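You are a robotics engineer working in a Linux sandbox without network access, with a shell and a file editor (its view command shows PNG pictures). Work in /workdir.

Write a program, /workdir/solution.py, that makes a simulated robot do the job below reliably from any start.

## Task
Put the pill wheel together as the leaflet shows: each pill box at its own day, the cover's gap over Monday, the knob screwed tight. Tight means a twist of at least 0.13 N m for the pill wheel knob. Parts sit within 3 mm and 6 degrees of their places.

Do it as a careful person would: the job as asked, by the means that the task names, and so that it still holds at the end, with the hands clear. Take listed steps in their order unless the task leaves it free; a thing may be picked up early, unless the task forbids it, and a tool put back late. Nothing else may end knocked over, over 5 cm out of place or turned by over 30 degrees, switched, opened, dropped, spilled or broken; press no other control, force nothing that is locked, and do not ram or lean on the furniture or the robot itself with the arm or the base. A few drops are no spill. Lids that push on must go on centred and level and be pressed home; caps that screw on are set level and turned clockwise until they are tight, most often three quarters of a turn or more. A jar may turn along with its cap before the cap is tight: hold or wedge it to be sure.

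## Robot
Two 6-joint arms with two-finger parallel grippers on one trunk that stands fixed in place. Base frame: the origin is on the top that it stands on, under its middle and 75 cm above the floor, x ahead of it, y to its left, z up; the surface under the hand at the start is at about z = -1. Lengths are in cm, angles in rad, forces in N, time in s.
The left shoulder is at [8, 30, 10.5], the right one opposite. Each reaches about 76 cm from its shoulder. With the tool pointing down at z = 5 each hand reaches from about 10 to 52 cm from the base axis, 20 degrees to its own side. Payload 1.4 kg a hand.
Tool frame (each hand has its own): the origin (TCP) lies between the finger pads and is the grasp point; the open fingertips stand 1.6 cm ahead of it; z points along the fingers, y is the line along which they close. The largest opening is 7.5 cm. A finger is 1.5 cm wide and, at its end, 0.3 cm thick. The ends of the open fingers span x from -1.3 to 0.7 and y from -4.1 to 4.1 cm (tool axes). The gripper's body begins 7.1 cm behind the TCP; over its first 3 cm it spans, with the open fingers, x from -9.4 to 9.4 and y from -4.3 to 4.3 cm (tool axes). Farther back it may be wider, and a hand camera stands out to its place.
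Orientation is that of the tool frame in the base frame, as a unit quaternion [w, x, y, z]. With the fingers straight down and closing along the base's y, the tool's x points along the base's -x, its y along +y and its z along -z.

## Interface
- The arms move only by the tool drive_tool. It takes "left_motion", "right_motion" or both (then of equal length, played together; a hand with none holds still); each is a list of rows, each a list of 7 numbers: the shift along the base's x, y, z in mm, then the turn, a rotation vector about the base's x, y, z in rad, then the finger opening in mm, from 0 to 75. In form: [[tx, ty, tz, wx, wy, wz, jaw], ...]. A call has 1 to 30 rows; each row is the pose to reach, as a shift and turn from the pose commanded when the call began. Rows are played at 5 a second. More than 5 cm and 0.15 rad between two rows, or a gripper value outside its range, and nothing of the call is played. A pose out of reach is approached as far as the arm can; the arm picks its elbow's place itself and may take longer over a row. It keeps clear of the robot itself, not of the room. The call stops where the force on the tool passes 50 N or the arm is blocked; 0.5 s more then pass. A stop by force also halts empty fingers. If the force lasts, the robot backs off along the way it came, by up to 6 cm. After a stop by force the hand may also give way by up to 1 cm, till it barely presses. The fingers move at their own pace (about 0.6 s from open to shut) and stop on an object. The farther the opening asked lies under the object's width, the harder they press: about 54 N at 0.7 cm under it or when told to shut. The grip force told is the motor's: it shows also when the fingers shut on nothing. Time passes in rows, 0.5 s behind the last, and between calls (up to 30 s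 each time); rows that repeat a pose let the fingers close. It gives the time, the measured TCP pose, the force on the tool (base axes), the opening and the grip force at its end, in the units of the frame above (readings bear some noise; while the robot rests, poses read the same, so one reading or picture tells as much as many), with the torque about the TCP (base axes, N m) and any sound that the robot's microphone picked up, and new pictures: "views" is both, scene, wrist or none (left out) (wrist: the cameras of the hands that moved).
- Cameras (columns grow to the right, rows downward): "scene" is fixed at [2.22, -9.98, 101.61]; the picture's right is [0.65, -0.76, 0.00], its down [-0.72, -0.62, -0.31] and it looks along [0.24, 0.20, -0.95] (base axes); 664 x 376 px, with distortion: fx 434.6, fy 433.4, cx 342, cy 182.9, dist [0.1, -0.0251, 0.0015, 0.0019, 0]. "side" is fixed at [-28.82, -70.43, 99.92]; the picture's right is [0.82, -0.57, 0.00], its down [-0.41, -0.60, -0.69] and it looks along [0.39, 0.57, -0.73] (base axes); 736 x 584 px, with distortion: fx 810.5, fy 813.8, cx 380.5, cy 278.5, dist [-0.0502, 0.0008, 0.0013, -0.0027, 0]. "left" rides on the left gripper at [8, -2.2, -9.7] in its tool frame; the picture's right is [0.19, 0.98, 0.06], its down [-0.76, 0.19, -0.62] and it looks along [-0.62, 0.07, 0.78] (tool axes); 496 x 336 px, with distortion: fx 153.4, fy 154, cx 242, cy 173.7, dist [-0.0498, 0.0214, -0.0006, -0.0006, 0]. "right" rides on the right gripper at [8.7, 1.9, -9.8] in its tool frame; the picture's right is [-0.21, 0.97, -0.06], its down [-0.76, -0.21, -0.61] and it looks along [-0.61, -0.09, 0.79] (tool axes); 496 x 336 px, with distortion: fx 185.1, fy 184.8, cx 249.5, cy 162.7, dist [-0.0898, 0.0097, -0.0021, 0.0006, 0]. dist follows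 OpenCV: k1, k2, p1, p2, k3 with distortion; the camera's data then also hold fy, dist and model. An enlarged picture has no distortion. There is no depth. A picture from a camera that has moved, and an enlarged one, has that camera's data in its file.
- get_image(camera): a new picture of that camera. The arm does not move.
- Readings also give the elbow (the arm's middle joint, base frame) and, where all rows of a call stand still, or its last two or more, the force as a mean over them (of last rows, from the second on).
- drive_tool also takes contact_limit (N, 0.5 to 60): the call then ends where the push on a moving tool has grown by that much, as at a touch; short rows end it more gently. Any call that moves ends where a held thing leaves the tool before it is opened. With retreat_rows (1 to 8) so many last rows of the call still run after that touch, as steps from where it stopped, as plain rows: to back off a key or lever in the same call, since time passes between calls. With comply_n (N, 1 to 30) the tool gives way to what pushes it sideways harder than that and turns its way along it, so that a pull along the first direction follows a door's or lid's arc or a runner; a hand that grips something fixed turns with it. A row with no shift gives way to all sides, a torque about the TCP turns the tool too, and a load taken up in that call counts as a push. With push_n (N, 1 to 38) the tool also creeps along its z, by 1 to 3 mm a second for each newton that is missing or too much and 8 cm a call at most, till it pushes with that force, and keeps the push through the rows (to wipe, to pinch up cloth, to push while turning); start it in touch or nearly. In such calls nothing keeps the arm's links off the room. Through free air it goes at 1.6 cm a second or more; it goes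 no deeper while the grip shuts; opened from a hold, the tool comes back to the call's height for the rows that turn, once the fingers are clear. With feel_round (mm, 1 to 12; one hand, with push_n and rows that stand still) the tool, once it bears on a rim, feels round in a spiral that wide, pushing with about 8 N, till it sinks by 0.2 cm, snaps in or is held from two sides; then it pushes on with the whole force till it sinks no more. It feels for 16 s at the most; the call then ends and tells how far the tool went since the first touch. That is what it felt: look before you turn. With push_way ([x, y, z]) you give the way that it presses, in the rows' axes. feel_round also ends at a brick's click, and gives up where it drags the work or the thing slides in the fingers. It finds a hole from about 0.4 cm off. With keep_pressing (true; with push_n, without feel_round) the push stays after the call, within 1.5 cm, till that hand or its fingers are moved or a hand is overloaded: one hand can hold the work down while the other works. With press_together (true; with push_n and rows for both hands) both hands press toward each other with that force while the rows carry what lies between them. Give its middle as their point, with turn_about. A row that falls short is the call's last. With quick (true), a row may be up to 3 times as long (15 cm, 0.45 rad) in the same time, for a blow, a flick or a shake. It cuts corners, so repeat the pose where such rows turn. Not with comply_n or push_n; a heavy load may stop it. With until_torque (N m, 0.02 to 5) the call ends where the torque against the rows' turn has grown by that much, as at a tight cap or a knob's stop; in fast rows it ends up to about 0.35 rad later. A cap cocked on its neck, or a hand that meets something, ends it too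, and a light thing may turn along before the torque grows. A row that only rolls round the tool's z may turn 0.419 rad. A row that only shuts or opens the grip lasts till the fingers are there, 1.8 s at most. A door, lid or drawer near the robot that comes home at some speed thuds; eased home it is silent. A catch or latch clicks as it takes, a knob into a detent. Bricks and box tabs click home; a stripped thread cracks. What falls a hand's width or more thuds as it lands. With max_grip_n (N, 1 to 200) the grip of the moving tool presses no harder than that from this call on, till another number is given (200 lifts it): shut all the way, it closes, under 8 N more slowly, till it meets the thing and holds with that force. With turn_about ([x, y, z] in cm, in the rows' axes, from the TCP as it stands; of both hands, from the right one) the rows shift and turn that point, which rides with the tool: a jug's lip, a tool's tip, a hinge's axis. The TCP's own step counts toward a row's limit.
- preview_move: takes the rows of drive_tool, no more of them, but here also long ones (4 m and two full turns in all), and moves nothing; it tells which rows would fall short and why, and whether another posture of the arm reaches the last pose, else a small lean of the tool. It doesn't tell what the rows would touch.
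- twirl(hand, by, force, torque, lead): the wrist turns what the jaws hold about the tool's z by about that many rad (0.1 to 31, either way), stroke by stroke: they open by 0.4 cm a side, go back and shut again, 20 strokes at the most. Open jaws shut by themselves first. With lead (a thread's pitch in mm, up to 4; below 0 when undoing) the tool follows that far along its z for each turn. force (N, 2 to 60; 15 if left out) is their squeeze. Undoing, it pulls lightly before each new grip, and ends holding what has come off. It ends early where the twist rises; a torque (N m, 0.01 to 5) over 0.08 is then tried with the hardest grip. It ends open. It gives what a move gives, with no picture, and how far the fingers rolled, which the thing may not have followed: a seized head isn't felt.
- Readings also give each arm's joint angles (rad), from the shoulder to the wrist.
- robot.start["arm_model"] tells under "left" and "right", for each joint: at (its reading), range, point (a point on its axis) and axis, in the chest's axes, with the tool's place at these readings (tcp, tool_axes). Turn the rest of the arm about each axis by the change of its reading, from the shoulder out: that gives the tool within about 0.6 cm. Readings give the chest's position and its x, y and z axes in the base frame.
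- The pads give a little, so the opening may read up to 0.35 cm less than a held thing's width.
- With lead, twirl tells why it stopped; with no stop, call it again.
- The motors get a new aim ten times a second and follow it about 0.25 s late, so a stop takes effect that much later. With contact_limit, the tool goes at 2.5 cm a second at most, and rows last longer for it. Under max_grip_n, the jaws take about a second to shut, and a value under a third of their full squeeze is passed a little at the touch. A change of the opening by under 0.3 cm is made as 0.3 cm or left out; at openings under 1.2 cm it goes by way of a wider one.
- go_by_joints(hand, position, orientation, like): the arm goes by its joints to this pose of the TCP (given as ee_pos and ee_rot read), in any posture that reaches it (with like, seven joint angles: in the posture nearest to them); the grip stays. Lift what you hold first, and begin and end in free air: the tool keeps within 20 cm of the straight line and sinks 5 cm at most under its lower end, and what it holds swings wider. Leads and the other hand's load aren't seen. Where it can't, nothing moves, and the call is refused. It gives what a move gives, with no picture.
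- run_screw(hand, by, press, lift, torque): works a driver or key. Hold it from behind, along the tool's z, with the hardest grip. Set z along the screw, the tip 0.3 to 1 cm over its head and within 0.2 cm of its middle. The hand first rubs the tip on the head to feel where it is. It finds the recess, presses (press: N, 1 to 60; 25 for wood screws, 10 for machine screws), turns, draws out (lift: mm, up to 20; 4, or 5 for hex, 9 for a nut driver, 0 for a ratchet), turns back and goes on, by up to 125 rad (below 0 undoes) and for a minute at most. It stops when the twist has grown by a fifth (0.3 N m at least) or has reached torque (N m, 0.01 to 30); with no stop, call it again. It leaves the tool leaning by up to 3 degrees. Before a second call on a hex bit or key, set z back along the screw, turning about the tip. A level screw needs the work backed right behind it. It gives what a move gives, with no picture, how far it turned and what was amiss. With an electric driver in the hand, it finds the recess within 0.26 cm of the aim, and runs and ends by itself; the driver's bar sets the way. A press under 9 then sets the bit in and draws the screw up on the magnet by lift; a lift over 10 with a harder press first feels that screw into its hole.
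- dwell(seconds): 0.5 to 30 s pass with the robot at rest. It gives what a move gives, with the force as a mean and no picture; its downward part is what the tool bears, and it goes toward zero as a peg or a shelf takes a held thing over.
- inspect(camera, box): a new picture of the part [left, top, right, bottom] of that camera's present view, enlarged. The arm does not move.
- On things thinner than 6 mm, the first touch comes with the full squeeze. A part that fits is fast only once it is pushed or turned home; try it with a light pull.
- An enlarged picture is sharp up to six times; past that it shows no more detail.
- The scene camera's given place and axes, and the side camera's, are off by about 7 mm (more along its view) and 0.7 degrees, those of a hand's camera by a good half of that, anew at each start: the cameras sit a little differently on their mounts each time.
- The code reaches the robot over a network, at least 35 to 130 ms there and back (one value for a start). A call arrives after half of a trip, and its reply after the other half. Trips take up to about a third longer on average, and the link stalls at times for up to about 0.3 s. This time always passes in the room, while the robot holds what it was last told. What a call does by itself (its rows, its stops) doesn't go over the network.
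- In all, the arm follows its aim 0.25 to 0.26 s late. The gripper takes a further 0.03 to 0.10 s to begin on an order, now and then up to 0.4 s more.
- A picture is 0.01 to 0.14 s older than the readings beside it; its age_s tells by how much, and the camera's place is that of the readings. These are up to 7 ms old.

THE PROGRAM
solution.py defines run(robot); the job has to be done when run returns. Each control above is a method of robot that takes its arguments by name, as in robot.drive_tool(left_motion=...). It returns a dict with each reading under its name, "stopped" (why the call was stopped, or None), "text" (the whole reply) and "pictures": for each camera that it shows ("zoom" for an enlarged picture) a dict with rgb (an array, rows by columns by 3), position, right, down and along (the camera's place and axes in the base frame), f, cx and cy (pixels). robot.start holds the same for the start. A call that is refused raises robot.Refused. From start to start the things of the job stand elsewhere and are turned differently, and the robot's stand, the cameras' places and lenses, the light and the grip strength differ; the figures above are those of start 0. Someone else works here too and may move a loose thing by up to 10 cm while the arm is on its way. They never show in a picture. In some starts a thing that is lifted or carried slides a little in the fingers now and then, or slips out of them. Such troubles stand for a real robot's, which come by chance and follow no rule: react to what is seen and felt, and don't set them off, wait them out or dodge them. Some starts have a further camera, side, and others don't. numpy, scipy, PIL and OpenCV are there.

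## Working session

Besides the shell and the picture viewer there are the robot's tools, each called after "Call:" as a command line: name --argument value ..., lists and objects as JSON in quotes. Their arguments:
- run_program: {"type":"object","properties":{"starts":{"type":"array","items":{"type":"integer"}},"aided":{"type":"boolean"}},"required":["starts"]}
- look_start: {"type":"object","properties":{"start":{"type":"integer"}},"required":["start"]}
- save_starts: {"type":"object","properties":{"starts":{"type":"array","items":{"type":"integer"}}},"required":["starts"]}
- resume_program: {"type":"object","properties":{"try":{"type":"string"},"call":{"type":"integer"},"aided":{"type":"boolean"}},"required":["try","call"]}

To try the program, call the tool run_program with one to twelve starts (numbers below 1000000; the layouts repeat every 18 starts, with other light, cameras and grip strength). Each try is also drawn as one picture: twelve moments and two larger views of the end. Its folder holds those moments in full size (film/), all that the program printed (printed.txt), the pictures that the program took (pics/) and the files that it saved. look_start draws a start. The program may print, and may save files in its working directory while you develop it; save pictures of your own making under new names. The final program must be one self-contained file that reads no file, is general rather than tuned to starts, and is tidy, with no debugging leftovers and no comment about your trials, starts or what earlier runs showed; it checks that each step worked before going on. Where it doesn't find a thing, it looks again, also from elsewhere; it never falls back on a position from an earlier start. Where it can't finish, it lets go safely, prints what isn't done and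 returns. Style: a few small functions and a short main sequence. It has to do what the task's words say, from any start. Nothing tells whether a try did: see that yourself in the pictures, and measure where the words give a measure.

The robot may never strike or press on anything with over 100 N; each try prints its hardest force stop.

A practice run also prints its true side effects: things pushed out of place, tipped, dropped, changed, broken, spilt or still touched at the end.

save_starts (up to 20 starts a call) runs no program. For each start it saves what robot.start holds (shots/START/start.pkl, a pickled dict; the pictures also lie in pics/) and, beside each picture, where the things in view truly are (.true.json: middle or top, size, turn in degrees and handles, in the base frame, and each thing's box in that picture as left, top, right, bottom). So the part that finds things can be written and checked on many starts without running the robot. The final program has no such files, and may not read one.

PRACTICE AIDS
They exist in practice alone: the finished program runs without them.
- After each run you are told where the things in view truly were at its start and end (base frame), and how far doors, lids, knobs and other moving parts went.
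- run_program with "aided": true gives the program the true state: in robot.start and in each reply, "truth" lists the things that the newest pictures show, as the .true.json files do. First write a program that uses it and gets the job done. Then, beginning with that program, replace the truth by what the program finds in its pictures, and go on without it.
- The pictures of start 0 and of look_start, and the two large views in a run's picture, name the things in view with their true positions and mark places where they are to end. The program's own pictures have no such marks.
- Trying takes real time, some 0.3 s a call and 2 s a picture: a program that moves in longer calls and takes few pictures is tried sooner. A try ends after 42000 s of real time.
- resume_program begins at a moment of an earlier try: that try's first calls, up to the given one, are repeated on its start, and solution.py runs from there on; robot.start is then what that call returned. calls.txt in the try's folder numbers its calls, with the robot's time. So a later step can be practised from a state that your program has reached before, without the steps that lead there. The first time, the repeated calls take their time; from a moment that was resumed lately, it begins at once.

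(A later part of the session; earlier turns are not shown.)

```bash
cd /workdir && cat src/p5_survey.py src/p6_plan.py
```

```text
# ---------------------------------------------------------------- finding the things

def tint(rgb, white=WHITE):
    """Hue and saturation, as the angle and the length of a complex number."""
    balanced = np.divide(rgb, white) + 0.01
    return balanced @ np.exp(2j * np.pi * np.arange(3) / 3) / balanced.max(-1)


class Overview:
    """All that a camera sees of the table, in which things are spotted by their colours."""

    STEP = 0.4
    PLACES = np.dstack(np.meshgrid(np.arange(-10, 85, STEP), np.arange(-90, 90, STEP)))

    def __init__(self, bench, eye):
        self.eye, self.view, self.frame, self.table = eye, eye.look(), inv(eye.camera), bench.table
        wood = self.colour([(x, y, self.table) for x in range(10, 50) for y in range(-45, 46)])
        self.tints, self.lit = tint(self.view.rgb, bench.white), np.float32(self.view.rgb.max(2) > 0.3 * wood.max())
        unlike_wood = abs(self.tints - tint(wood, bench.white))
        self.wood = unlike_wood < 0.1
        self.white = abs(self.tints) < np.minimum(unlike_wood, 0.2)

    def colour(self, points):
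        return self.view.colour(self.frame, points)

    def coloured(self, colour, shift, strength):
        """An image of how well each pixel matches a colour whose hue is shifted and whose saturation is scaled."""
        ratio = np.log(self.tints / (strength * tint(colour)) + 1e-9)
        return np.exp(-(ratio.real / 0.55) ** 2 - ((ratio.imag - shift) / 0.33) ** 2) * ~self.wood

    def read(self, image, places, height):
        """What the image shows at these places, that high over the table."""
        pixels = self.view.project(self.frame, np.insert(places, 2, self.table + height, -1))
        return sample(np.float32(image * self.lit), pixels) * self.view.shows(pixels)

    def blank(self, frame, body):
        if frame is not None:
            outline = cv2.convexHull(self.view.project(self.frame @ frame, body).astype(np.int32))
            cv2.fillConvexPoly(self.lit, outline, 0)

    def search(self, marks, frames):
        """Slides marks, each (points, height, image, weight), over the table; gives the best score and frame."""
        charts = [weight / len(points) * self.read(image, self.PLACES, height) for points, height, image, weight in marks]
        tries = []
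        for frame in frames:
            score = sum(np.roll(chart, -step, (1, 0)) for chart, mark in zip(charts, marks)
                        for step in np.rint(mark[0] @ frame[:2, :2].T / self.STEP).astype(int))
            _, best, _, cell = cv2.minMaxLoc(cv2.blur(score, (3, 3)))
            tries.append((best, pose((*self.PLACES[cell[::-1]], self.table)) @ frame))
        return max(tries, key=lambda entry: entry[0])


def spot_leaflet(overview):
    across, sides = np.linspace(-19, 19, 9), np.array([-1, 1])
    marks = [(np.c_[np.full(9, x), across], z, overview.white, weight) for x, z, weight in ((-0.8, 0, -0.5), (0.4, 0.8, 0.5))]
    marks += [(np.c_[np.full(2, LEAFLET_LEAN * z), half * sides], z, overview.white, weight / 3)
              for z in (2, 8, 14) for half, weight in ((20.3, 0.5), (21.7, -0.5))]
    return overview.search(marks, [yawed(turn) @ np.diag([1, width, 1, 1])
                                   for turn in np.arange(-1.1, 1.1, 0.04) for width in np.arange(0.92, 1.1, 0.04)])


def spot_wheel(overview):
    marks = [(arc(8.65, -day * SECTOR - 0.15, -day * SECTOR + 0.15, 3), FLOOR, overview.coloured(colour, 0, 0.6), 0.1)
             for day, colour in enumerate(DAYS.values())]
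    marks += [(LABEL_GAPS, FLOOR, overview.white, 0.3), (1.22 * LABEL_GAPS, FLOOR, overview.white, -0.3)]
    return overview.search(marks, [yawed(turn) @ np.diag([size, size, 1, 1])
                                   for turn in np.arange(0, 2 * np.pi, 0.1) for size in (0.91, 0.97, 1.03)])


def spot_part(bench, overview, part, image):
    """Spots a patch of the part's size in an image of where its colour shows."""
    size, *around = {"box": (1.6, 4.2), "cover": (1.4, 3.0, 4.5), "knob": (1.1, 2.8)}[part.kind]
    rings = [(size, image, 1), (around[0], overview.wood, 0.2)] + [(radius, image, -1.5) for radius in around]
    height = 0.8 * bench.body(part)[:, 2].max()
    score, spot = overview.search([(arc(r * bench.scale)[::3], height, *rest) for r, *rest in rings], [np.eye(4)])
    return score, raised(spot, height)


def spot_parts(bench, overview):
    """The score and the place of each part; the boxes' hues may all be off by a shared shift."""
    tries = []
    for shift in np.linspace(-0.3, 0.3, 7):
        images = np.array([overview.coloured(colour, shift, 0.9) for colour in DAYS.values()])
        images = [*images * (images == images.max(0)), overview.white, overview.coloured(TEAL, 0, 0.8)]
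        tries.append({part: spot_part(bench, overview, part, image) for part, image in zip(bench.parts, images)})
    return max(tries, key=lambda spots: sum(score for score, _ in spots.values()))


def lowered(eye, frame, height):
    """The level frame at that height which lies on the same line of sight, and how much farther away it is."""
    lens = eye.camera[:3, 3]
    stretch = (height - lens[2]) / (frame[2, 3] - lens[2])
    return yawed(yaw_of(frame), lens + stretch * (frame[:3, 3] - lens)), stretch


def overviews(bench):
    """From the scene camera, with the arms out of its way; then, as the arms swing round, from the hands too."""
    for bearing in (1.9, 2.5, 1.0, 0.2, -0.6):
        for arm in bench.arms:
            park(bench, arm, bearing)
        for eye in [bench.scene, *bench.arms] if bearing < 1.5 else [bench.scene]:
            yield Overview(bench, eye)


def find_leaflet(bench):
    for overview in overviews(bench):
        score, frame = spot_leaflet(overview)
        if score > 0.55:
            bench.leaflet = frame
            return


def find_wheel(bench):
    for overview in overviews(bench):
        overview.blank(bench.leaflet, np.vstack(LEAFLET))
        score, frame = spot_wheel(overview)
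        if score < 0.35:
            continue
        bench.scale = bench.scale if bench.calibrated else norm(frame[:, 0])
        bench.wheel = yawed(yaw_of(frame), frame[:3, 3])
        with suppress(Setback):
            see_wheel(bench, overview.eye)
            bench.white = overview.colour(apply(bench.wheel, prism(LABEL_GAPS, FLOOR) * bench.scale))
            bench.wheel, stretch = lowered(overview.eye, bench.wheel, bench.table)
            bench.scale *= 1 if bench.calibrated else stretch
            bench.ground += list(bench.wheel[:2, 3] + LABEL_GAPS)
            bench.overview = overview
            return
    raise Setback("the wheel is nowhere in sight")


def find_part(bench, overview, part, spot):
    """Measures a part that was spotted on the table or on the wheel."""
    height, support = spot[2, 3] - bench.table, np.median(Relief(bench).heights(spot[:2, 3] + arc(1.3)))
    guess = raised(lowered(overview.eye, spot, support + height)[0], -height)
    if part.kind == "box":
        part.colour = overview.colour(apply(spot, prism(arc(1.5), 0)))
    see_part(bench, overview.eye, part, guess, 0.8, bench.lean(guess), np.pi)
    part.pose = lowered(overview.eye, part.pose, support)[0]
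    bench.ground.append(part.pose[:2, 3])


def find_parts(bench):
    for part in bench.loose():
        part.pose = None
    for overview in overviews(bench):
        overview.blank(bench.leaflet, np.vstack(LEAFLET))
        spots = spot_parts(bench, overview)
        for part in bench.missing():
            score, spot = spots[part]
            if score >= max(0.5, *(rival for rival, place in spots.values() if norm(place - spot) < 3)):
                with suppress(Setback):
                    find_part(bench, overview, part, spot)
            if part.pose is None and part.tried:
                on_seat(bench, overview.eye, part)
        if not bench.missing():
            return

# ---------------------------------------------------------------- choosing a hand, a grasp and a way

@dataclass
class Grasp:
    pose: np.ndarray  # of the tool, in the part's frame
    width: float
    price: float
    final: bool  # whether the part can be seated with it


def grasps(bench, part):
    """Grasps from above, upright or leaning about the line along which the fingers close."""
    if part.kind == "box":  # from the inner side to the arc, or from a flank to the corner opposite
        slant = np.pi / 2 + SECTOR / 2
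        lines = [((0, 0), 0, 4.32, True)]
        lines += [((0.25, -0.55 * side), side * slant, 5.4, False) for side in (1, -1)]
        tips, off_centre = BOX_HEIGHT * bench.scale - 1.6, 0.35
    else:
        width, count = (4.14, 8) if part is bench.cover else (3.35, 4)
        lines = [((0, 0), step * np.pi / count, width, True) for step in range(count)]
        tips, off_centre = 0.55, 0.0
    found = []
    for (middle, line, width, final), flip, lean in product(lines, (1, -1), np.radians(range(-50, 51, 10))):
        tool = yawed(line + flip * np.pi / 2, (*np.multiply(middle, bench.scale), 0)) @ pose(turn=(0, np.pi + lean, 0))
        tool = tool @ pose((off_centre if final else 0, 0, -0.8))
        tool = raised(tool, tips - apply(tool, finger_sections(0, 1)[0])[:, 2].min())
        found.append(Grasp(tool, width * bench.scale, 6 * lean ** 2 + abs(lean) + 2 * (not final), final))
    return found


def prices(arm, relief, places, choices, play):
    """For each place of the part and each grasp: the price of having the hand there."""
    goals = (places[:, None] @ np.array([grasp.pose for grasp in choices])).reshape(-1, 4, 4)
    gaps = np.tile([grasp.width + play for grasp in choices], len(places))
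    postures, reached = arm.solve(goals, margin=0.07)
    price = np.full(len(goals), np.inf)
    price[reached] = relief.crowding(arm.outline(postures[reached], gaps[reached])) + 0.1 * postures[reached, 5] ** 2
    return price.reshape(len(places), -1)


def seating_poses(bench, part):
    """For each way of seating the part, the poses that it goes through."""
    seat = bench.wheel @ bench.seat(part)
    if part is bench.knob:
        return np.array([[raised(seat, height) @ yawed(start - turn) for height, turn in ((2.2, 0), (0, 0), (1, 0.8), (1, 1.6))]
                         for start in np.arange(24) * np.pi / 12])
    return np.array([[raised(seat, height) for height in (0.4, 3.8 if part is bench.cover else 3.0)]])


def resting_places(bench, part, relief):
    """Free places on the table where the part can be set down to be taken again."""
    radius = 9.5 if part is bench.cover else 6.0
    ground = cv2.convexHull(np.float32(bench.ground))
    spots = np.array([spot for spot in product(range(14, 49, 2), range(-56, 57, 2))
                      if cv2.pointPolygonTest(ground, spot, True) > -2], float)
    discs = spots[:, None] + np.vstack([arc(r) for r in np.arange(0, radius + 0.1, 1)])
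    free = relief.crowding(np.insert(discs, 2, bench.table + 1.2, -1)) == 0
    spots = spots[free & (bench.overview.read(bench.overview.white, discs, 0).mean(1) < 0.02)]
    wishes = [(26, 0), *(arm.foot + (24, 0) for arm in bench.arms), part.pose[:2, 3]]
    chosen = {norm(spots - wish, axis=1).argmin() for wish in wishes if len(spots)}
    return [yawed(turn * np.pi / 6, (*spots[index], bench.table)) for index in chosen for turn in range(12)]


def plan(bench, part):
    """The next move of a part: the arm, the grasp, where it goes, and whether that is its seat."""
    if part.pose is None:
        raise Setback(f"the {part.name} is nowhere in sight")
    relief, choices, seatings = Relief(bench, but=part), grasps(bench, part), seating_poses(bench, part)
    places = np.array([part.pose, *resting_places(bench, part, relief)])
    own = np.tile([grasp.price for grasp in choices], 2) + 4
    np.add.at(own, part.tried, 1.5)
    there = np.hstack([prices(arm, relief, places, choices, 1.4) for arm in bench.arms])
    seated = np.hstack([prices(arm, relief, seatings.reshape(-1, 4, 4), choices, 0.5) for arm in bench.arms])
    seated = seated.reshape(*seatings.shape[:2], -1).max(1) + np.tile([0 if g.final else np.inf for g in choices], 2)
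    carry = 0.02 * norm(places[:, None, :2, 3] - places[:, :2, 3], axis=2)
    finishing = there + 2 * own - 4 + seated.min(0)
    moving = there[:, None] + there + own + carry[..., None]
    remaining = finishing.min(1)
    for _ in range(3):
        remaining = np.minimum(remaining, (moving.min(2) + remaining).min(1))
    if not np.isfinite(remaining[0]):
        raise Setback(f"no hand can bring the {part.name} to its seat")
    final = finishing[0].min() <= remaining[0]
    if final:
        best = finishing[0].argmin()
        goal = seatings[seated[:, best].argmin(), 0]
    else:
        place, best = np.unravel_index((moving[0] + remaining[:, None]).argmin(), there.shape)
        goal = places[place]
    part.tried.append(best)
    return bench.arms[best // len(choices)], choices[best % len(choices)], goal, final


def spare_place(bench, arm):
    """The handiest place to set down what the arm holds."""
    relief = Relief(bench)
    places = np.array(resting_places(bench, arm.load, relief))
    price = prices(arm, relief, places, [Grasp(inv(arm.hold), arm.gap, 0, False)], 1.4)[:, 0] if len(places) else [np.inf]
    if min(price) == np.inf:
        raise Setback(f"there is no place to set the {arm.load.name} down")
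    return places[np.argmin(price)]
```

```bash
cd /workdir && cat src/p7_task.py; cat src/dbg.py 2>/dev/null || cat dbg.py
```

```text
# ---------------------------------------------------------------- handling the parts

def hover(bench, arm, part, grasp):
    """Looks at the part from close over it; tells whether it lies as the plan took it to."""
    planned = part.pose
    arm.jaw = min(7.5, grasp.width + 1.4)
    approach(bench, arm, raised(planned @ grasp.pose, 4.0))
    see_part(bench, arm, part, planned, 1.6, bench.lean(planned), 0.24)
    return norm(difference(part.pose, planned) / (2, 2, 2, 0.2, 0.2, 0.2)) < 1


def pick(bench, arm, part, grasp):
    arm.move(raised(part.pose @ grasp.pose, 2.2), within=0.3)
    see_part(bench, arm, part, part.pose, 0.8, bench.lean(part.pose))
    arm.move(part.pose @ grasp.pose, within=0.15)
    grip(arm, part, grasp)
    arm.load, arm.hold = part, inv(arm.tool) @ part.pose
    arm.move(raised(arm.tool, 1.5))
    see_load(bench, arm)


def grip(arm, part, grasp):
    arm.set_jaw(0)
    if abs(arm.gap + 0.1 - grasp.width) > 0.5:
        raise Setback(f"the fingers missed the {part.name}")


def release(arm, play, lift=3.0):
    arm.set_jaw(arm.gap + play)
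    arm.load = None
    arm.move(raised(arm.tool, lift))


def set_down(bench, arm, place):
    part = arm.load
    approach(bench, arm, raised(place, 1.5) @ inv(arm.hold))
    arm.move(raised(place, -0.1) @ inv(arm.hold))
    release(arm, 1.2)
    see_part(bench, arm, part, place)


def lower(bench, arm, mouth):
    """Lines the held part up over a pose on the wheel and lowers it gently; tells how far past that pose it got."""
    arm.move(bench.wheel @ raised(mouth, 0.6) @ inv(arm.hold), within=0.25)
    see_load(bench, arm)
    for _ in range(2):
        see_wheel(bench, arm)
        arm.trim((bench.wheel @ mouth)[:3, 3])
    entered, inside = (arm.reach_for((bench.wheel @ raised(mouth, -depth))[:3, 3]) for depth in (0.5, 1.0))
    arm.follow([arm.q + (entered - arm.q) * (0, 1, 0, 0, 0, 0), inside], SLOW / 2)
    see_wheel(bench, arm)
    return -(inv(bench.wheel @ mouth) @ arm.tool @ arm.hold)[2, 3]


def insert(bench, arm, seat, mouth, clear):
    """Lowers the held part from `clear` over its seat till it is past the seat's mouth, trying round about."""
    approach(bench, arm, bench.wheel @ raised(seat, clear) @ inv(arm.hold))
    see_load(bench, arm)
    see_wheel(bench, arm, 2.0)
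    misjudged = np.zeros(2)
    for attempt in range(8):
        aside = arc(0.05 * np.sqrt(max(0, attempt - 1)), 2.4 * attempt, count=1)[0] + attempt % 2 * misjudged
        depth = lower(bench, arm, seat @ pose((*aside, mouth)))
        if depth > 0.3:
            return
        # It rests on the rim, so any depth that it seems to have is an error along the line of sight.
        sight = (inv(bench.wheel @ seat) @ arm.camera)[:3, 3]
        misjudged = -depth * sight[:2] / sight[2]
        arm.move(raised(arm.tool, 0.7))
    raise Setback(f"the {arm.load.name} does not go into its seat")


def put_in(bench, arm, goal):
    """Puts the held part into its seat; the knob is only set on the stud."""
    part, seat = arm.load, bench.seat(arm.load)
    if part is bench.knob:
        seat = seat @ yawed(yaw_of(inv(bench.wheel) @ goal))
    mouth = (WALL if part.kind == "box" else POST) * bench.scale - seat[2, 3]
    insert(bench, arm, seat, mouth, 2.8 if part is bench.knob else 4.5)
    if part is bench.cover:
        arm.move(bench.wheel @ raised(seat, 1.0) @ inv(arm.hold))
        see_load(bench, arm)
        see_wheel(bench, arm)
        arm.move(bench.wheel @ raised(seat, -0.1) @ inv(arm.hold))
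    left = arm.tool @ arm.hold
    release(arm, 0.6 if part.kind == "box" else 1.2)
    see_wheel(bench, arm)
    see_part(bench, arm, part, left, lean=0.1)


def in_place(bench, part):
    aside, high, tipped, turned = {"box": (0.5, 0.22, 0.13, 0.1), "cover": (0.3, 0.25, 0.05, 0.045),
                                   "knob": (0.3, 0.9, 0.15, np.inf)}[part.kind]
    offset = bench.offset(part)
    return norm(offset[:2, 3]) < aside and offset[2, 3] < high and tilt_of(offset) < tipped and abs(yaw_of(offset)) < turned


def install(bench, part):
    """Brings a part to its seat, by way of resting places where no single grasp will do."""
    for _ in range(10):
        arm, grasp, goal, final = plan(bench, part)
        if hover(bench, arm, part, grasp) and not in_place(bench, part):
            pick(bench, arm, part, grasp)
            (put_in if final else set_down)(bench, arm, goal)
        part.seated = in_place(bench, part)
        if part.seated:
            return
    raise Setback(f"the {part.name} does not stay in its seat")


def misplaced(bench, parts):
    """Looks over the wheel, and gives those of these parts that do not sit in their places."""
    arm = min(bench.arms, key=lambda arm: norm(arm.foot - bench.wheel[:2, 3]))
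    for swing in (0, 0.8):
        if parts:
            approach(bench, arm, gaze(bench, arm, swing, 24))
            see_wheel(bench, arm, 2.0)
            parts = [part for part in parts if not (on_seat(bench, arm, part) and in_place(bench, part))]
    return parts


def check_boxes(bench):
    for box in misplaced(bench, bench.boxes):
        box.seated = False
    for box in bench.boxes:
        if not box.seated:
            install(bench, box)


def check_cover(bench):
    if misplaced(bench, [bench.cover]):
        raise Setback("the cover's gap is not over Monday")


def stroke(arm, grips, down, twists):
    """Turns the knob step by step, pressing the wheel onto the table; adds to the twists felt, and tells if it's tight."""
    press, stride = (1.2, 1) if down else (0.4, 3)
    for end in range(stride, len(grips), stride):
        arm.follow(arm.solve(raised(grips[end - stride + 1:end + 1], -press), arm.q)[0])
        twist = arm.reply[arm.name + "_torque"][2]
        growth = twist - np.median(twists)
        twists.append(twist)
        if growth > TIGHT:
            break
        if down and growth > TIGHT / 2:
            press = 2.2
    arm.follow([arm.posture(grips[end])])
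    return down and growth > TIGHT


def tighten(bench):
    """Screws the knob down in quarter turns, taking it anew for each, till the twist has grown enough."""
    knob, twists = bench.knob, [0.1] * 9
    knob.pose = bench.wheel @ raised(bench.seat(knob), 0.4)
    arm, grasp, goal, _ = plan(bench, knob)

    def grips():
        axis = bench.wheel @ raised(bench.seat(knob), bench.offset(knob)[2, 3] + 0.1)
        return np.array([axis @ yawed(yaw_of(inv(axis) @ goal) - turn) @ grasp.pose for turn in np.linspace(0, np.pi / 2, 10)])

    arm.jaw = grasp.width + 1.2
    approach(bench, arm, goal @ grasp.pose)
    for _ in range(40):
        see_wheel(bench, arm, 1.5)
        see_part(bench, arm, knob, grips()[0] @ inv(grasp.pose), 0.8)
        arm.move(grips()[0], within=0.2)
        grip(arm, knob, grasp)
        if stroke(arm, grips(), bench.offset(knob)[2, 3] < 0.2, twists):
            return release(arm, 1.4)
        arm.set_jaw(grasp.width + 1.2)
        arm.follow(arm.solve(grips()[::-1], arm.q)[0])
    raise Setback("the knob does not get tight")


# ---------------------------------------------------------------- the job

def free_hands(bench):
    """Opens fingers that hold nothing loose, feels out an arm whose aim is not known, and parks both."""
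    for arm in bench.arms:
        if arm.jaw == 0 and (arm.load is None or arm.gap < 1):
            release(arm, 1.0)
    for arm in sorted(bench.arms, key=lambda arm: not arm.aim_known):
        if not arm.aim_known:
            park(bench, arm, 0)
            arm.feel_friction()
        park(bench, arm)


def take_stock(bench):
    """Finds everything anew and sets down what is still held: at the start, and after a setback."""
    free_hands(bench)
    find_leaflet(bench)
    find_wheel(bench)
    if not bench.calibrated:
        calibrate(bench)
    find_parts(bench)
    for arm in bench.arms:
        if arm.load:
            set_down(bench, arm, spare_place(bench, arm))


def persist(bench, step):
    """Does a step, taking stock after each setback; tells whether it got done."""
    for attempt in range(7):
        try:
            if attempt and step is not take_stock:
                take_stock(bench)
            step(bench)
            return True
        except (Setback, bench.robot.Refused) as setback:
            print(f"Looking again: {setback}.")
    return False


def run(robot):
    bench = Bench(robot)
    steps = {"finding the things": take_stock,
             **{f"seating the {box.name}": partial(install, part=box) for box in bench.boxes},
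             "checking the boxes": check_boxes,
             "putting the cover on": partial(install, part=bench.cover),
             "setting the knob on": partial(install, part=bench.knob),
             "tightening the knob": tighten,
             "checking the cover": check_cover,
             "clearing the hands": free_hands}
    for done, step in enumerate(steps.values()):
        if not persist(bench, step):
            persist(bench, take_stock)
            print("Not done:", ", ".join(list(steps)[done:]))
            return
    print("The pill wheel is put together.")cat: dbg.py: No such file or directory
```

```bash
cd /workdir && cat dev/dbg.py; cat dev/lg.sh; cat dev/resume.py dev/mkresume.py dev/sub.py; ls dev; ls runs | tail -30
```

```text
# ======== dev hooks
import time as _t, pickle as _pk, os as _os, traceback as _tb
_F=open('log.txt','w'); _S=dict(n=0,calls=0,t=0,truth={},t0=_t.time(),bench=None)
_os.makedirs('fit',exist_ok=True)
def LOG(*a): print(f"[{_S['calls']} {_S['t']:.0f}s]",*a,file=_F,flush=True)
def V(x,n=1): return '('+' '.join(f'{v:.{n}f}' for v in np.ravel(x))+')'
def D6(a,b): return V(difference(a,b)*(10,10,10,57.3,57.3,57.3))
class _Rob:
    def __init__(s,r): s._r=r; s.start=r.start; s.Refused=r.Refused; s._see(r.start)
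    def _see(s,o):
        _S['t']=o.get('t',_S['t'])
        for t in o.get('truth',[]): _S['truth'][t['name']]=t
    def __getattr__(s,n):
        def f(**k):
            o=getattr(s._r,n)(**k); _S['calls']+=1; s._see(o)
            snd=[l for l in o['text'].split('\n') if not l.startswith(('t:','left','right','chest')) and n not in('inspect','get_image') and l.strip()]
            if o.get('stopped') or snd: LOG('!!',n,o.get('stopped'),snd)
            return o
        return f
_fit=fit
def fit(view,guess,model,*a,**k):
    fr,sh=_fit(view,guess,model,*a,**k); _S['share']=sh
    im=cv2.resize(view.rgb[...,::-1].clip(0,255).astype(np.uint8),None,fx=1.5,fy=1.5)
    for T,c in((guess,(255,0,255)),(fr,(0,255,0))):
        for _,px,_,_ in visible_edges(view,T,*model(T)):
            for u in px[::2 if T is guess else 1]: cv2.circle(im,tuple(int(round(x)) for x in (u+.5)*1.5-.5),1,c,-1)
    cv2.putText(im,f"{_S['calls']} {sh:.2f}",(5,25),0,.8,(0,0,255),2); cv2.imwrite(f"fit/{_S['calls']:03d}.jpg",im,[1,80])
    return fr,sh
def _wrap(name,after=None,before=None):
    g=globals()[name]
    def f(*a,**k):
        b=before(*a,**k) if before else None
        try: o=g(*a,**k)
        except Setback as e:
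            if not getattr(e,'seen',0): LOG('SETBACK',name,e,f"share {_S.get('share',0):.2f}"); e.seen=1
            raise
        if after: after(o,b,*a,**k)
        return o
    globals()[name]=f
def _sp(o,b,bench,arm,part,guess,*a,**k):
    S=bench.wheel@bench.seat(part)
    LOG('  see',arm.name[0],part.name[:3],f"{_S['share']:.2f}",'d',D6(part.pose,guess),*(['seat',D6(inv(S)@part.pose,np.eye(4))] if norm(S[:2,3]-part.pose[:2,3])<3 else ['z',V(part.pose[2,3]-bench.table,2)]))
_wrap('see_part',_sp)
_wrap('see_wheel',lambda o,b,bench,arm,*a,**k:LOG('  wheel',f"{_S['share']:.2f}",'d',D6(bench.wheel,b),*(['load',D6(inv(bench.wheel@bench.seat(arm.load))@arm.tool@arm.hold,np.eye(4))] if getattr(arm,"load",0) else [])),lambda bench,*a,**k:bench.wheel)
_wrap('find_mount',lambda o,b,arm:LOG('mount',arm.name,f"{_S['share']:.2f}",D6(arm.mount,b)),lambda arm:arm.mount)
_wrap('calibrate',lambda o,b,bench:LOG('calib',[V(a.bias*1000,0) for a in bench.arms],'table',V(bench.table,2),'dia',V(bench.scale*19.6,2),'wheel',V(bench.wheel[:2,3]),V((np.degrees(yaw_of(bench.wheel))+270)%360-180)))
def _state(bench):
    _pk.dump(dict(bench={k:v for k,v in vars(bench).items() if k in('table','scale','wheel','leaflet','ground','calibrated','white')},scene=bench.scene.mount,parts=[dict(vars(p)) for p in bench.parts],arms=[{k:v for k,v in vars(a).items() if k not in('robot','load','reply','lens','view')} for a in bench.arms],loads=[a.load and a.load.name for a in bench.arms],calls=_S['calls'],
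        pics={c:{**p,'rgb':p['rgb'].shape} for c,p in bench.robot.start['pictures'].items()},start={k:v for k,v in bench.robot.start.items() if k not in('pictures','truth')}),open(f"fit/state{_S['calls']:03d}.pkl",'wb'))
_wrap('plan',lambda o,b,bench,part,*a,**k:LOG('PLAN',part.name,o[0].name,'from',V(part.pose[:3,3]),'lean',V(180-np.degrees(tilt_of(o[1].pose)),0),'w',V(o[1].width),'to',V(o[2][:3,3]),o[3]),lambda bench,*a,**k:_state(bench))
_wrap('pick',lambda o,b,bench,arm,part,g:LOG('  picked gap',arm.gap,'grip',arm.reply[arm.name+'_grasp_force'],'hold',D6(arm.hold,inv(g.pose))))
_run=run
def run(robot):
    try: _run(_Rob(robot))
    except BaseException: LOG(_tb.format_exc()); print(_tb.format_exc().strip().split('\n')[-1][:150])
    LOG('END real',round(_t.time()-_S['t0']))
_J=open('joints.txt','w'); _drive=Arm.drive
def _dr(s,aims,**k):
    r=s.reading
    try: return _drive(s,aims,**k)
    finally: print(_S['calls'],s.name[0],len(aims),'moved',V((s.reading-r)*1000),'lead',V((s.aim-s.reading)*1000),'F',V(s.reply[s.name+'_wrist_force']),V(s.reply[s.name+'_torque'],2),file=_J,flush=True)
Arm.drive=_dr
_wrap('insert',lambda o,b,bench,arm,*a:(LOG('INSERTED',arm.load.name,_S['calls']-b),_state(bench)),lambda *a:_S['calls'])

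_wrap('find_parts',lambda o,b,bench:LOG('SURVEY wheel',V(bench.wheel[:2,3]),V((np.degrees(yaw_of(bench.wheel))+270)%360-180),'dia',V(bench.scale*19.6,2),*[p.name[:2]+('?' if p.pose is None else V([*p.pose[:2,3],np.degrees(yaw_of(p.pose))])) for p in bench.parts if not p.seated]))
_wrap('stroke',lambda o,b,arm,g,d,tw:LOG('STROKE gap',arm.gap,d,V(tw[b:],2),o),lambda arm,g,d,tw:len(tw))
_wrap('install',lambda o,b,bench,part:LOG('SEATED',part.name,D6(bench.offset(part),np.eye(4))))
_ls=least_squares
def least_squares(*a,**k):
    r=_ls(*a,**k); LOG('calib resid max',V(abs(r.fun).max()),'at',abs(r.fun).argmax(),'of',len(r.fun),'rms',V(r.fun[35:].std(),2)); return r
_ff=Arm.feel_friction
def _ff2(s):
    a=s.lag; _ff(s); LOG('friction',s.name,V(s.lag*1000,0))
Arm.feel_friction=_ff2
def _truth(bench):
    th=_S['truth']
    if not th: return
    T=lambda n:(lambda t:V([*t['centre'],t['yaw'],t['tilt']]))(th[n]) if n in th else '-'
    LOG('TRUTH  wheel',T('pill wheel base'),th.get('pill wheel base',{}).get('size',[0])[0],th.get('pill wheel base',{}).get('foot_top_z'),*[p.name[:2]+T(p.name.lower().replace('box','pill box') if p.kind=='box' else 'pill wheel '+p.name) for p in bench.parts if not p.seated])
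_wrap('find_parts',lambda o,b,bench:_truth(bench))
_wrap('lower',lambda o,b,bench,arm,m:LOG('LOWER',arm.load.name[:3],V(o*10),D6(inv(bench.wheel@bench.seat(arm.load))@arm.tool@arm.hold,np.eye(4)),'aim',V((inv(bench.seat(arm.load))@m)[:2,3]*10),'cam',V((inv(bench.wheel@m)@arm.camera)[:3,3],0),'L',V((arm.aim-arm.reading)[1]*1000,0)))
_wrap('misplaced',lambda o,b,bench,parts:LOG('MISPLACED',[p.name for p in o],*[D6(bench.offset(p),np.eye(4)) for p in parts]))
grep -v "see [lrs]\|  wheel\|picked\|friction\|mount" /workdir/runs/$1/log.txt

import base64 as _b64, zlib as _zl
_ST=_pk.loads(_zl.decompress(_b64.b64decode("eJzNWmlAE0nT5r688EIFERYP8AC5lENCj6IGjaB4oawIIQwECAkkQU5dVBAiURCieKCrgq6o6/HiuuDVUddjvVdR1huUQ0CNwoLoorydmQlERIzf9+P75gcz013dXVVPPVU9HZK1Nh4bo0ZcyyVWYu0gnMtiS4hHAQvn4hKxETcmMireJoDF4+M2kTEcYRiTz2fGS8Q9A/g4i8cVCPkxLKEkRyLWJiQlYl1uMCmSI2GopUo81IMkaZK5EiuGOkOLobVGwtYVawcL46Nw+SCNEGeJKJ3s1xSru0m8vb1ntqGL+MNQE0qCRB7Jl/RvJNBeV8Ec7b/CaDeq4SiNu5uOjz4PnC724zVrjcBO9R/E2eBVA+f5vDZ/9lMVeLetLKJszlnobhx9+fdqEyzaP29CxeBoaFanmxty+0+YqzasItlXBmNoxvdEj/wwtW6vN0CC1BBrC5lBHFzC1hLrCFhMDpOP9Gcbfm4Be8CX+nvoDVsU/Vgj7AmUrEFScs8y5fMYs0099BreudePMnkFqK5YNo5zJGwdtr7cdewenzvOFLmiaBrr9tWTMhjv+XJYSIwUGJQuebA1NQnwNhc0/EfNAyt5Gb979DIpnNJXy1aG5D7ptdlU5bOhaW/jStqrUVLXKqvq4KIEsGLIrvlRF3jQuZp24HybDCSn19gsCXoIVXKFLgdnhnBw4Vc17Y80zXDfPfLNORm4EzR7Vqk9BIo5IjzOBp4LmoFR7VAhp+gPrJRaBhabSjuv3UZcMqDwpiqa0rGpjQ7ya40kRqwdxeQLBRJ/iZU8wLW4zEgU3wZePBSv8eZBvDiJWCsijBssEWsSLzosHocXw5cwDjPMGU5pqDeKJ8C7NXnCvaJRdVIZNH32ExYmgiB8xOZC88i14E3YsRc3f8Ww/LzMEU+CIGz0fHjjNgJnfdPN8vBhBWBoYjXfxcpKCsaq/RbYJxsc/VHoG2KZD+b2eJXzsUUG3jgm1vZoqAOqmIyiE2cK8WBJegwyk+0s7jE/BhcoTGS7siex3RjXGcEM6zQJ2707a4yz3SYFXK6GF89+PN03rhqmNa/eB/xXg9o5PaPix03GUheWzh8ZVw281vpvO4/kegaksdr8QqGT6/aKoi3mUrtZk5kjn68EcVzhGJcKPljSa8jJLQhAQ4u4aQ92V6lkDXuawoxevngwtwtD9n/bkBfFd819Jp8A2wcfnL+4VAanFA7QnJOcCvqvyDjsPcUDS0it+cQslYHdnKQL2S4ngEe88ICfRhqsdFm9yPCWsbTMcW7BkMMpQLoufI0pTANTrW/20kOG2FbuPtfi/fo7Dek5nx3D72yHE2M5w607O1RINMjSZ4m/LlhbVAd0y4zP+GyrgIaV76WTFu6EL+oPMrN6TcNixFk3Tm6vAL3fRF/LE9WB9f1dY7U2FIOqTxcGWQgspM0sxz0JLVvh3xvFAaWfimF8aa/DavdkIFD9U9ld0YvvtNRgOj+sk532KPD2d2cnE1lhs2Jln736MiB9kJy1e+kN8N7+D33xlQPg+a2kkOtTp2F5962OSItuwMKas/eBrgy8q72g/5+IfWDThsaa9PdW0qV2fXOdLPfAuEi3EDu/Q3DmlCuNG+tkIOtdSMFeTPa9eM1jCmP4newIZjgyNnzLjsTzvMcGZvdAxcuXGpU6r8HZD5KH6w4mAjXXu54V9z2wpNLTiTq6r+HCEv5M/2H3wIca1pHA1gTQu5kXYhIwXhr8a+KaN6t5YNN2D8e/96yEG6p67tgtj7sBzS/+MHv1vWjMi+F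2suI2Q8DY9C0r8Orxsnm8ctiaZBTnL6wHJYW1AyaMToc9o2ar37wzGTtldK0YCOvhvqJdbiOiyqEdX7j3Ze9kOJz1b4P+XRvp8HM+N6bYroURVtCM0xwHKu6INlojK3b6nm4NLa7/Tiu0WbxlOF9uwEpkgBUjjbH8WwakTIlZmXBeBhfN3p7H6A1BbWSDg3cmEx44Iopmt03BjCMky8x6QZi4c8YBbyRXfdyvOcFoObxPD8iObRwlPb+4546jSWxo7R6rWXYjEa52vTbrIjLAYD7TaONNQ+z7DNCK4PKC5PqvZbuxV31dc3mxn/lkfc7piX/D9NHB/mt2vAK/3L9olpGwBqSeDNRdPdADO7Fw9hP9n19BGw/X+BNIzrxONO6iUxC8+txk/ILaUdK8TakXX1gyQeorv1NVaWvgKqPTSUlI85Sp+vGncwepqLkoBhdrMfmRitIpN4KDhwhRRUzA+bwuKqJOKpF4bY+f8WRfLUkBFh+bY8rzHoLrldsiubOagPvVxvLX45rBooVbJatetwBXzJae+TSD2mfxmdzQruqsDkODTOiBHm1ag8bu15J6mtAPXrDUwwb1TglWz2mBlqvzK+/Gq2Fqc7c5lzzdBbLSR2+Yyuvop+5A0R+QGDIj+YEeRo2TKsaTdTSKF8ZF+4WuFNEkFclqtlqSea5pEHa+CT1ouGMFUTSDsvwhGNluhrmjt6iPNMrRIzF6RcKAQ7oO2DN0o1fQyH7aZEwubTV0OmaWWu9TvIOGbd2CrvuTsSzUvKSPJyaXMsilYZ7y8XQ3jNjT9J+ODUSzJEhomHzYsAvOpOJazDi8e7W/gjccgg+x3pGQAt79Gjsqt60jUX5v+8qZxxxx9P5s0X2uVmIKtK6eb+XvkQSvaNdv0j6YBMJzD6SOxkVAzyKCORbJkWqzeZHdb6/271sfCttksMYZG5jIi4T5mxaefCBJgoQXSj2wISdfJUeVcOD07EcZPmjaiB3mo05EiGBoiPyiYYs5KTM1zycBk+l+Vf9ZKoJufesD0fLwJXJeaoSlSnQQa4XweF1tfDXImDfsHBLkoKAwZpeQUEQx+qvlo8eLBdBx/p0A79wI4BLE+ptzKhmMG9Czj++iBHizyEN0GxwEv98/HXT3YyIkJtXkMEO7UoShQ9GEnZlc4mW7FPpeEje5f9gKTxpGHQ+YtRkm3HYy7P1HMmw9eQbye2XAf7fE+NavWw0T/NJW9KlLAj/z/BPetWaD7aZj6xqOrwSnON5vta1XAbcnS4xTJ64FxcGmU7cGLae+Bfg4MziM25UmCuuGOFhzrcZ8gkc2nw40aTsHr5bztrkEfARPNjWZOf/eBK7ZbJ48m9YCdmmURO9/G0ZZF8qMktCxvmUGtKj8MrEmMyyymyVyS5f60hZ+glm3Q5a/nXwW5vTrM1lm9BHoT0wvDctuAnm/zr89ErSAwQ0LrZ1+iCVV1wxnxsqXaDqXucSqWawdyYvhdv9N46PWs/nJgStgzoplv7xOq4b7YlwXmZVUwU3LLVpY737A6iaabWllyMCcT6WLrmWfAyOLfunJQh+qhexnjQuOtUDO6Jd2A6YkwUijIRFC92oYW2BrUa5WA8Q9WjZNsRguVS0C2TxOcLdqXjl20O1Uvyw4/qPgF12d15Axq3Fu07B7cKdRZHjAvudgzKK94PknGQQOfon5D7OAVfq+Dz3X0oHaXt24mkMH4bKX1TufZwjB1PPCiwFoYzLjrCTMGG1U3N85n/6rTE8loijqNT8slI2cuvHr2IlTjucxolPBrOgF92OnPQJJDUfmRGz9BwQeMTlufaUZHMs569NQ1wL6DoscetQok6xKef/X9YGdr0phoJEFQNq5MKCEU+/TQqMApwoD3QHbQiR+mpRI/OMnk/ITpmMDyEQvJd+nkNnFwhO7Jr/ENCk5nxtZgIZPx4i6spYmJQrMchdS4/3/g5oA9oXpBk1bmQpLHqYwxUo5/nvbh/cyO/sKxdytcuHFB8mpcM0FgGXYisD0rP0rcVwEl6yv2zONlgGMHOe57UFyhMZHu4vy44vP06ej9N34OH2pca4ADJlxKHgsD80kL6aPPLCV55KNBbV88Ie577zxSJOnqz1ts2dlAMLHi2nSQeP7T2/IFIFpbac2PrfOALfyE2X5aGWiWlRbqRTl7OJvVwJFDBDy8Os8eHtu+YneszaC+r3MZ5ljw2Do01HjbkTFAfWNvqPybxRA851Fl45GbgH9dw0wdtmxlVz/YncF4PKzrU0Z/4yGvAd+eVOnbYeLbw226S35Geb9Zpe2bFsyPGR+evzNUyLY26Wy0WxNLCw98L6IvUAEtK4fvZJouR380BTe13PXarDWW6vHvVtpQFNq9mSK2hogGt421YlL7tfY17u2CO1fbWdkmnIjLJ6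CUuH1KQ/sn4FZzh7CPz3+AaeKjaYOWtcE0svrM2iFLSDt/Zm0gnu/k/OVooxMPzQgocKTfffrUzte+Ld1zIyn4CdWWYGa03NwceGPrXsPNYLDmRUtWZebwOmCRIsVSS0gO/uB6ZJ11NSP0NRj1w7/cO4D+3F3kSUMfbh35cZb0FfE8vb1qYFq5o/20mZUwvXwVcJ4bXNsadY6XFTzGhysmr3u6JtLMGqV9ewnGpfgCMHegif7/gGhL5M5rjEi8Ot0xzt9BlbBUkv9ZW19X4Bir8esXgctpCpFVuX/7ihgdtWHdaw0GVhXgPdatfYCWG9vNHDAwx0w2V7HZJ37Dej3s0+ph/gCKBMY3xyYIYNFqx8m+ZnPgGpWdSsDxkngZjvrgePEO+ALk3tTbh2KhvpD1xvRW2VQJ/t0hdhQTSV2oA8HbQ6PGUx8OXh7ozcWk8MRSLwkGmKtqDCWQPmoWf6oF8UThAnDeNwuypsmSZPBRKorHo5FE7wyIVPkXT+M+nggy81XRxOJdEA13KpnsmPp6Jr2U0SysgbzYrtbep/vFfs/jlZDXr/V0iu7qoDDH0dtuPl/khsWbSaH1+U2SDFanpaQqmD+XMudoiNn4fGUpFtFi8lMJ1YPQTuRpHpiYy/WYMWhN+G/ird49BaqSb2FyN+SHpJvWsFhgq7M1SbXtKr1tGn74eNxsG/C9Unef+2C1h5D659N9APkfSb4zHy0AQrGORKxDh/t6JjoQZsZigcIJHSwcaXOiMfjTcSa/NAgiVecutdmDYZmmvxMlfS3qtgRZekKwK7Ly9YsNylhROMEFbFzmUbnv+/zFxhT2P/W1L9fg9bCt7e9guYAlbAzYFtw4hJqwOXNJzdl9bkC/6wCBU/PVALVsCO9VAnCTwlzBmtdhIcleDrL/wWBXfgSdTU1OhZsS8hQ4PHuEWWEAi/YQRm84FFk37fAE91+Ut4jpwSSEb+jHawA3RtDfB78CFUEr5AoeFvDw5GaXnPUvd6ok9iRH/GqQkdE72yAJcoZ9GES+Ym6WFXoTkTov98ZehUOEZT1a5gsA+O5+eqntOdClaC7I3dDYTUoqhP8NvDf8+BuXO0oO71qFaEb25z7OCetCiC6XzW8dA4MFM+s03Ks+Qy6N8rQcYcQ/qKgwymwSOhwTdV4RyQG9VNw0tPZ63K5u4HnnNbBgrIginfGqvJuNzd33eynk76EThAWrHrGJE4Vlrpjc+WBFL1USmweVy1QETq54v0aZGBkjAZKmoc+V/1b0P22N/7SaNfdYJK6V0qv2c9h9tWfPOHyWhUzJqLYo+ma++Agwn21oAHR3XDRc2Xo0n2VU+ayQAWQcrD4w5VZlz5PNegITQ+nACJC+wkh036B7ZhCFiSzDaYqdHvTxmr0nHGChM5Tw6uczJgoZQqETD7JO12BkBcVhQdLvMVaQjxOKFlUpKGmJnQ1t7WxNZCzMwDHAxDAruY/OrjYTHQaZ27vYuOAbnZ2Nk72/u0ifB4a86M1GmXrOM6cuNsjIRtb6mUiJRrLR6YHhPD4LBzJ21L9dsTfCZSMkMePjmnvVsjYKlYLQZ/6OD8AfZy7mjvZOLqQraF8piBKMTGakWwNlx+gmTO5oRxcQE5oJ5/R0cGOmtjOxsGBUNTBeaL8NmGCC9Fj56iwjRPEi0VD7Vzk4sh4FzTUwRGt629AxO1nDnJyQLrKPSSfzN7GcYKSkJKLJhJr2DpQHpI/OykkO3togrzfnnCBvUKm3UOEX5R8ZKeQ+MJJZPMXXiKbv+YmR/t2N9k7O8tvjvaOpJucSDdNbDeww0/2LqQTXEhHIZ1YbFwgNFfkCUpvEgL0146AnpSRHxyi/h/t2qFHf/zHUbFg17lB0ervLxGrCyV0BTPEPZRiV771o2Med4kzFjpGW1rsU59qRscso/LLDGjReIcwgogQhlFBXrffFrbSYSD1AMj8rEaHcTnCU+ErPuBiw84BTQxVaECHJWTRo8NyskWxDgne58IdoyQJFejTIxEX9+kU7Ch/mFLHRIadIx6RnVpN3PeLuCdWAinkvHTwkNxJdSwJmlB+D/YzpYNm694LtQbn0EHL28J/azgZdCA+qGc3qjYeFyuRgXSnAzUao72QazWajk12J/yKi3sq84Jy/mPC13QpbYmVXJyOWVUTRU1Zut37lIvpgK14UHgfJCkU6vsFW0g7yxWSfyrcTz20r6Tkf4W3lfyfovC/YWciKQHQ9ws2KSHQ70tOdYLg0YwTSyeA5UoQ/LNtz/N5724iCC4fc1lkGIQgqI0r/dh4nA6yyAhE0aNENAqDmfKDSQPkVdKZCANHYg1c3PtzypHWtiugeMBGKkJTiX5yWUJfhdO/iFL8s9j9Qg7vOrQVcjgu1mfyIwPIuoWKUPhmdfKffzSYQsp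TJVfZnmeQ8Q/zymOaP1ooB+ssbuS2yuvIU+NelzdedUeeer1KsnXhIjrIeJpJt8VcccXvN5QdUq39YwdptXnQMT3LCwfpJp6EfrAlRz04pfcgOqYWf7cyf7Vl11oTrWDX0xLnbXNRsOvxpm4YnZ71+QyAeugs+yB5RkhiANEqpRbpWA1pSfy6o9ASG6wglDv1IDUkuUJMgJm38+3D5yGrUreDARkpGO0JlfycSDmye7opSU+MlkfR04X8XCC7PQ2JRIm6Sb7QMbtLxPEINXoA1UrbUJ86rHguHRu3llgOl/9qFxfWHlFfxgR8o6RlB0FUjKjPQep+9Le6ZW02ni9+GdZBEpjkMW5PQhyH7KbyDh2I8LF3zjP7tw9ANuoIOGgvTFgpIi9crClkRXWuOyz5DwkFdNBI4SrWF/J4nABlzsH2MsNRLKjIeER35HLo+dPVbCV1KX3IboWWilY6bNcyJpxDsix8KNrgETalRjPyjqeIUT6aFnt/QfQs5Xy0NWLOkYYkxLIr1sdNjgSiGK9r8Dmbc4wOMo2ODo0c1hcPH0bO8/+YYuGWHSq280vaPb+k3fPrK90dmfgRRSAnkmgUQ5wI/qHuXPIBc5Ezxeclxa/hZGRIaZmESnTMPs5HLkCNHjlMPhfqFssPLa7TMWuKvHi4bYeFX/IDKLMLppInKB2x8z3s+sbob3W3h2u7nMj2TK9XVuvI7nZSZdB0LzP8r6EBn5Zs+MvbDVnoQlqoYFb4JCp8v9xTgDYqaYXTOrzSvjTglwkGt87xREtTGwIilgSFY2wX2DM7FFfo8E3NYtBl81/P/vyC")))
def _restore(robot):
    robot.start={**_ST['start'],'pictures':{c:{**p,'rgb':np.zeros(p['rgb'],np.uint8)} for c,p in _ST['pics'].items()}}
    b=Bench(robot); vars(b).update(_ST['bench']); _S['calls']=_ST['calls']
    for p,d in zip(b.parts,_ST['parts']): vars(p).update(d)
    for a,d,l in zip(b.arms,_ST['arms'],_ST['loads']):
        vars(a).update(d); a.load=next((p for p in b.parts if p.name==l),None)
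    return b
_run=lambda robot: _go(_restore(robot))
import sys,base64,zlib
b=base64.b64encode(zlib.compress(open(sys.argv[1],'rb').read())).decode()
open('/workdir/dev/resume.py','w').write(f'''
import base64 as _b64, zlib as _zl
_ST=_pk.loads(_zl.decompress(_b64.b64decode("{b}")))
def _restore(robot):
    robot.start={{**_ST['start'],'pictures':{{c:{{**p,'rgb':np.zeros(p['rgb'],np.uint8)}} for c,p in _ST['pics'].items()}}}}
    b=Bench(robot); vars(b).update(_ST['bench']); _S['calls']=_ST['calls']; b.scene.mount=_ST['scene']; b.overview=Overview(b,b.scene); b.overview.white&=False
    for p,d in zip(b.parts,_ST['parts']): vars(p).update(d)
    for a,d,l in zip(b.arms,_ST['arms'],_ST['loads']):
        vars(a).update(d); a.load=next((p for p in b.parts if p.name==l),None)
    return b
_run=lambda robot: _go(_restore(robot))
''')
def sub(f,a,b):
    import glob
    f=glob.glob(f'/workdir/src/p{f}_*.py')[0] if isinstance(f,int) else f
    s=open(f).read(); assert s.count(a)>=1,(f,a); open(f,'w').write(s.replace(a,b))
a1.py
att.py
c10.pkl
c12.pkl
c7.pkl
dbg.py
e1.py
e2.py
fake.py
g1.py
g2.py
g3.py
g4.py
g5.py
kin.py
lg.sh
lp.py
mkresume.py
resume.py
smoke.sh
sol.py
src_v1
sub.py
t_cov.py
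t_knob.py
t_plan.py
t_read.py
t_sur.py
truthsurvey.py
vis0.py
x0.py
025_start15
025_start37
025_start38
025_start40
025_start41
025_start43
025_start44
025_start47
025_start57
026_start15
026_start42
026_start43
026_start44
026_start45
026_start46
026_start48
026_start49
026_start50
026_start52
027_start15
027_start42
027_start43
027_start44
027_start45
027_start46
027_start48
027_start49
027_start50
027_start52
028_start3
```

```bash
cd /workdir && for r in runs/027*; do echo == $r; cat $r/printed.txt | cut -c1-200 | head -20; done
```

```text
== runs/027_start15
Looking again: the Tuesday box is not where it should be.
Looking again: the Tuesday box is not where it should be.
Looking again: the Tuesday box is not where it should be.
Looking again: the Tuesday box is not where it should be.
Looking again: the Tuesday box is not where it should be.
Looking again: the Tuesday box is not where it should be.
Looking again: the Tuesday box is not where it should be.
Not done: seating the Tuesday box, seating the Wednesday box, seating the Thursday box, seating the Friday box, seating the Saturday box, seating the Sunday box, checking the boxes, putting the cover 
== runs/027_start42
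Looking again: the Tuesday box does not go into its seat.
Looking again: the Wednesday box does not go into its seat.
Looking again: the knob is not where it should be.
The pill wheel is put together.
== runs/027_start43
Looking again: the Tuesday box is not where it should be.
Looking again: the Tuesday box is not where it should be.
Looking again: the Friday box does not go into its seat.
Looking again: the Sunday box does not go into its seat.
The pill wheel is put together.
== runs/027_start44
Looking again: the Saturday box is not where it should be.
The pill wheel is put together.
== runs/027_start45
Looking again: the Saturday box is not where it should be.
Looking again: the Sunday box does not go into its seat.
The pill wheel is put together.
== runs/027_start46
Looking again: the fingers missed the Thursday box.
Looking again: the Thursday box is not where it should be.
Looking again: the Thursday box is not where it should be.
Looking again: the Thursday box is not where it should be.
Looking again: the Thursday box is not where it should be.
Looking again: the Thursday box is not where it should be.
Looking again: the Thursday box is not where it should be.
Not done: seating the Thursday box, seating the Friday box, seating the Saturday box, seating the Sunday box, checking the boxes, putting the cover on, setting the knob on, tightening the knob, checki
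== runs/027_start48
Looking again: the Sunday box is not where it should be.
The pill wheel is put together.
== runs/027_start49
Looking again: the Monday box is not where it should be.
Looking again: the Monday box is not where it should be.
ValueError: matmul: Input operand 1 does not have enough dimensions (has 0, gufunc core with signature (n?,k),(k,m?)->(n?,m?) requires 1)
== runs/027_start50
Looking again: the Thursday box is not where it should be.
Looking again: the Thursday box does not go into its seat.
Looking again: the Thursday box is not where it should be.
Looking again: the left arm was stopped: stopped in row 9 (left hand): the held thing left the tool; the commanded pose is now the measured one.
Looking again: the Saturday box is not where it should be.
Looking again: the Saturday box is not where it should be.
Looking again: the Saturday box is not where it should be.
Looking again: the Saturday box is not where it should be.
Looking again: the Saturday box is not where it should be.
Looking again: the Saturday box is not where it should be.
Not done: seating the Saturday box, seating the Sunday box, checking the boxes, putting the cover on, setting the knob on, tightening the knob, checking the cover, clearing the hands
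== runs/027_start52
Looking again: the Monday box is not where it should be.
Looking again: the Monday box is not where it should be.
The pill wheel is put together.
```

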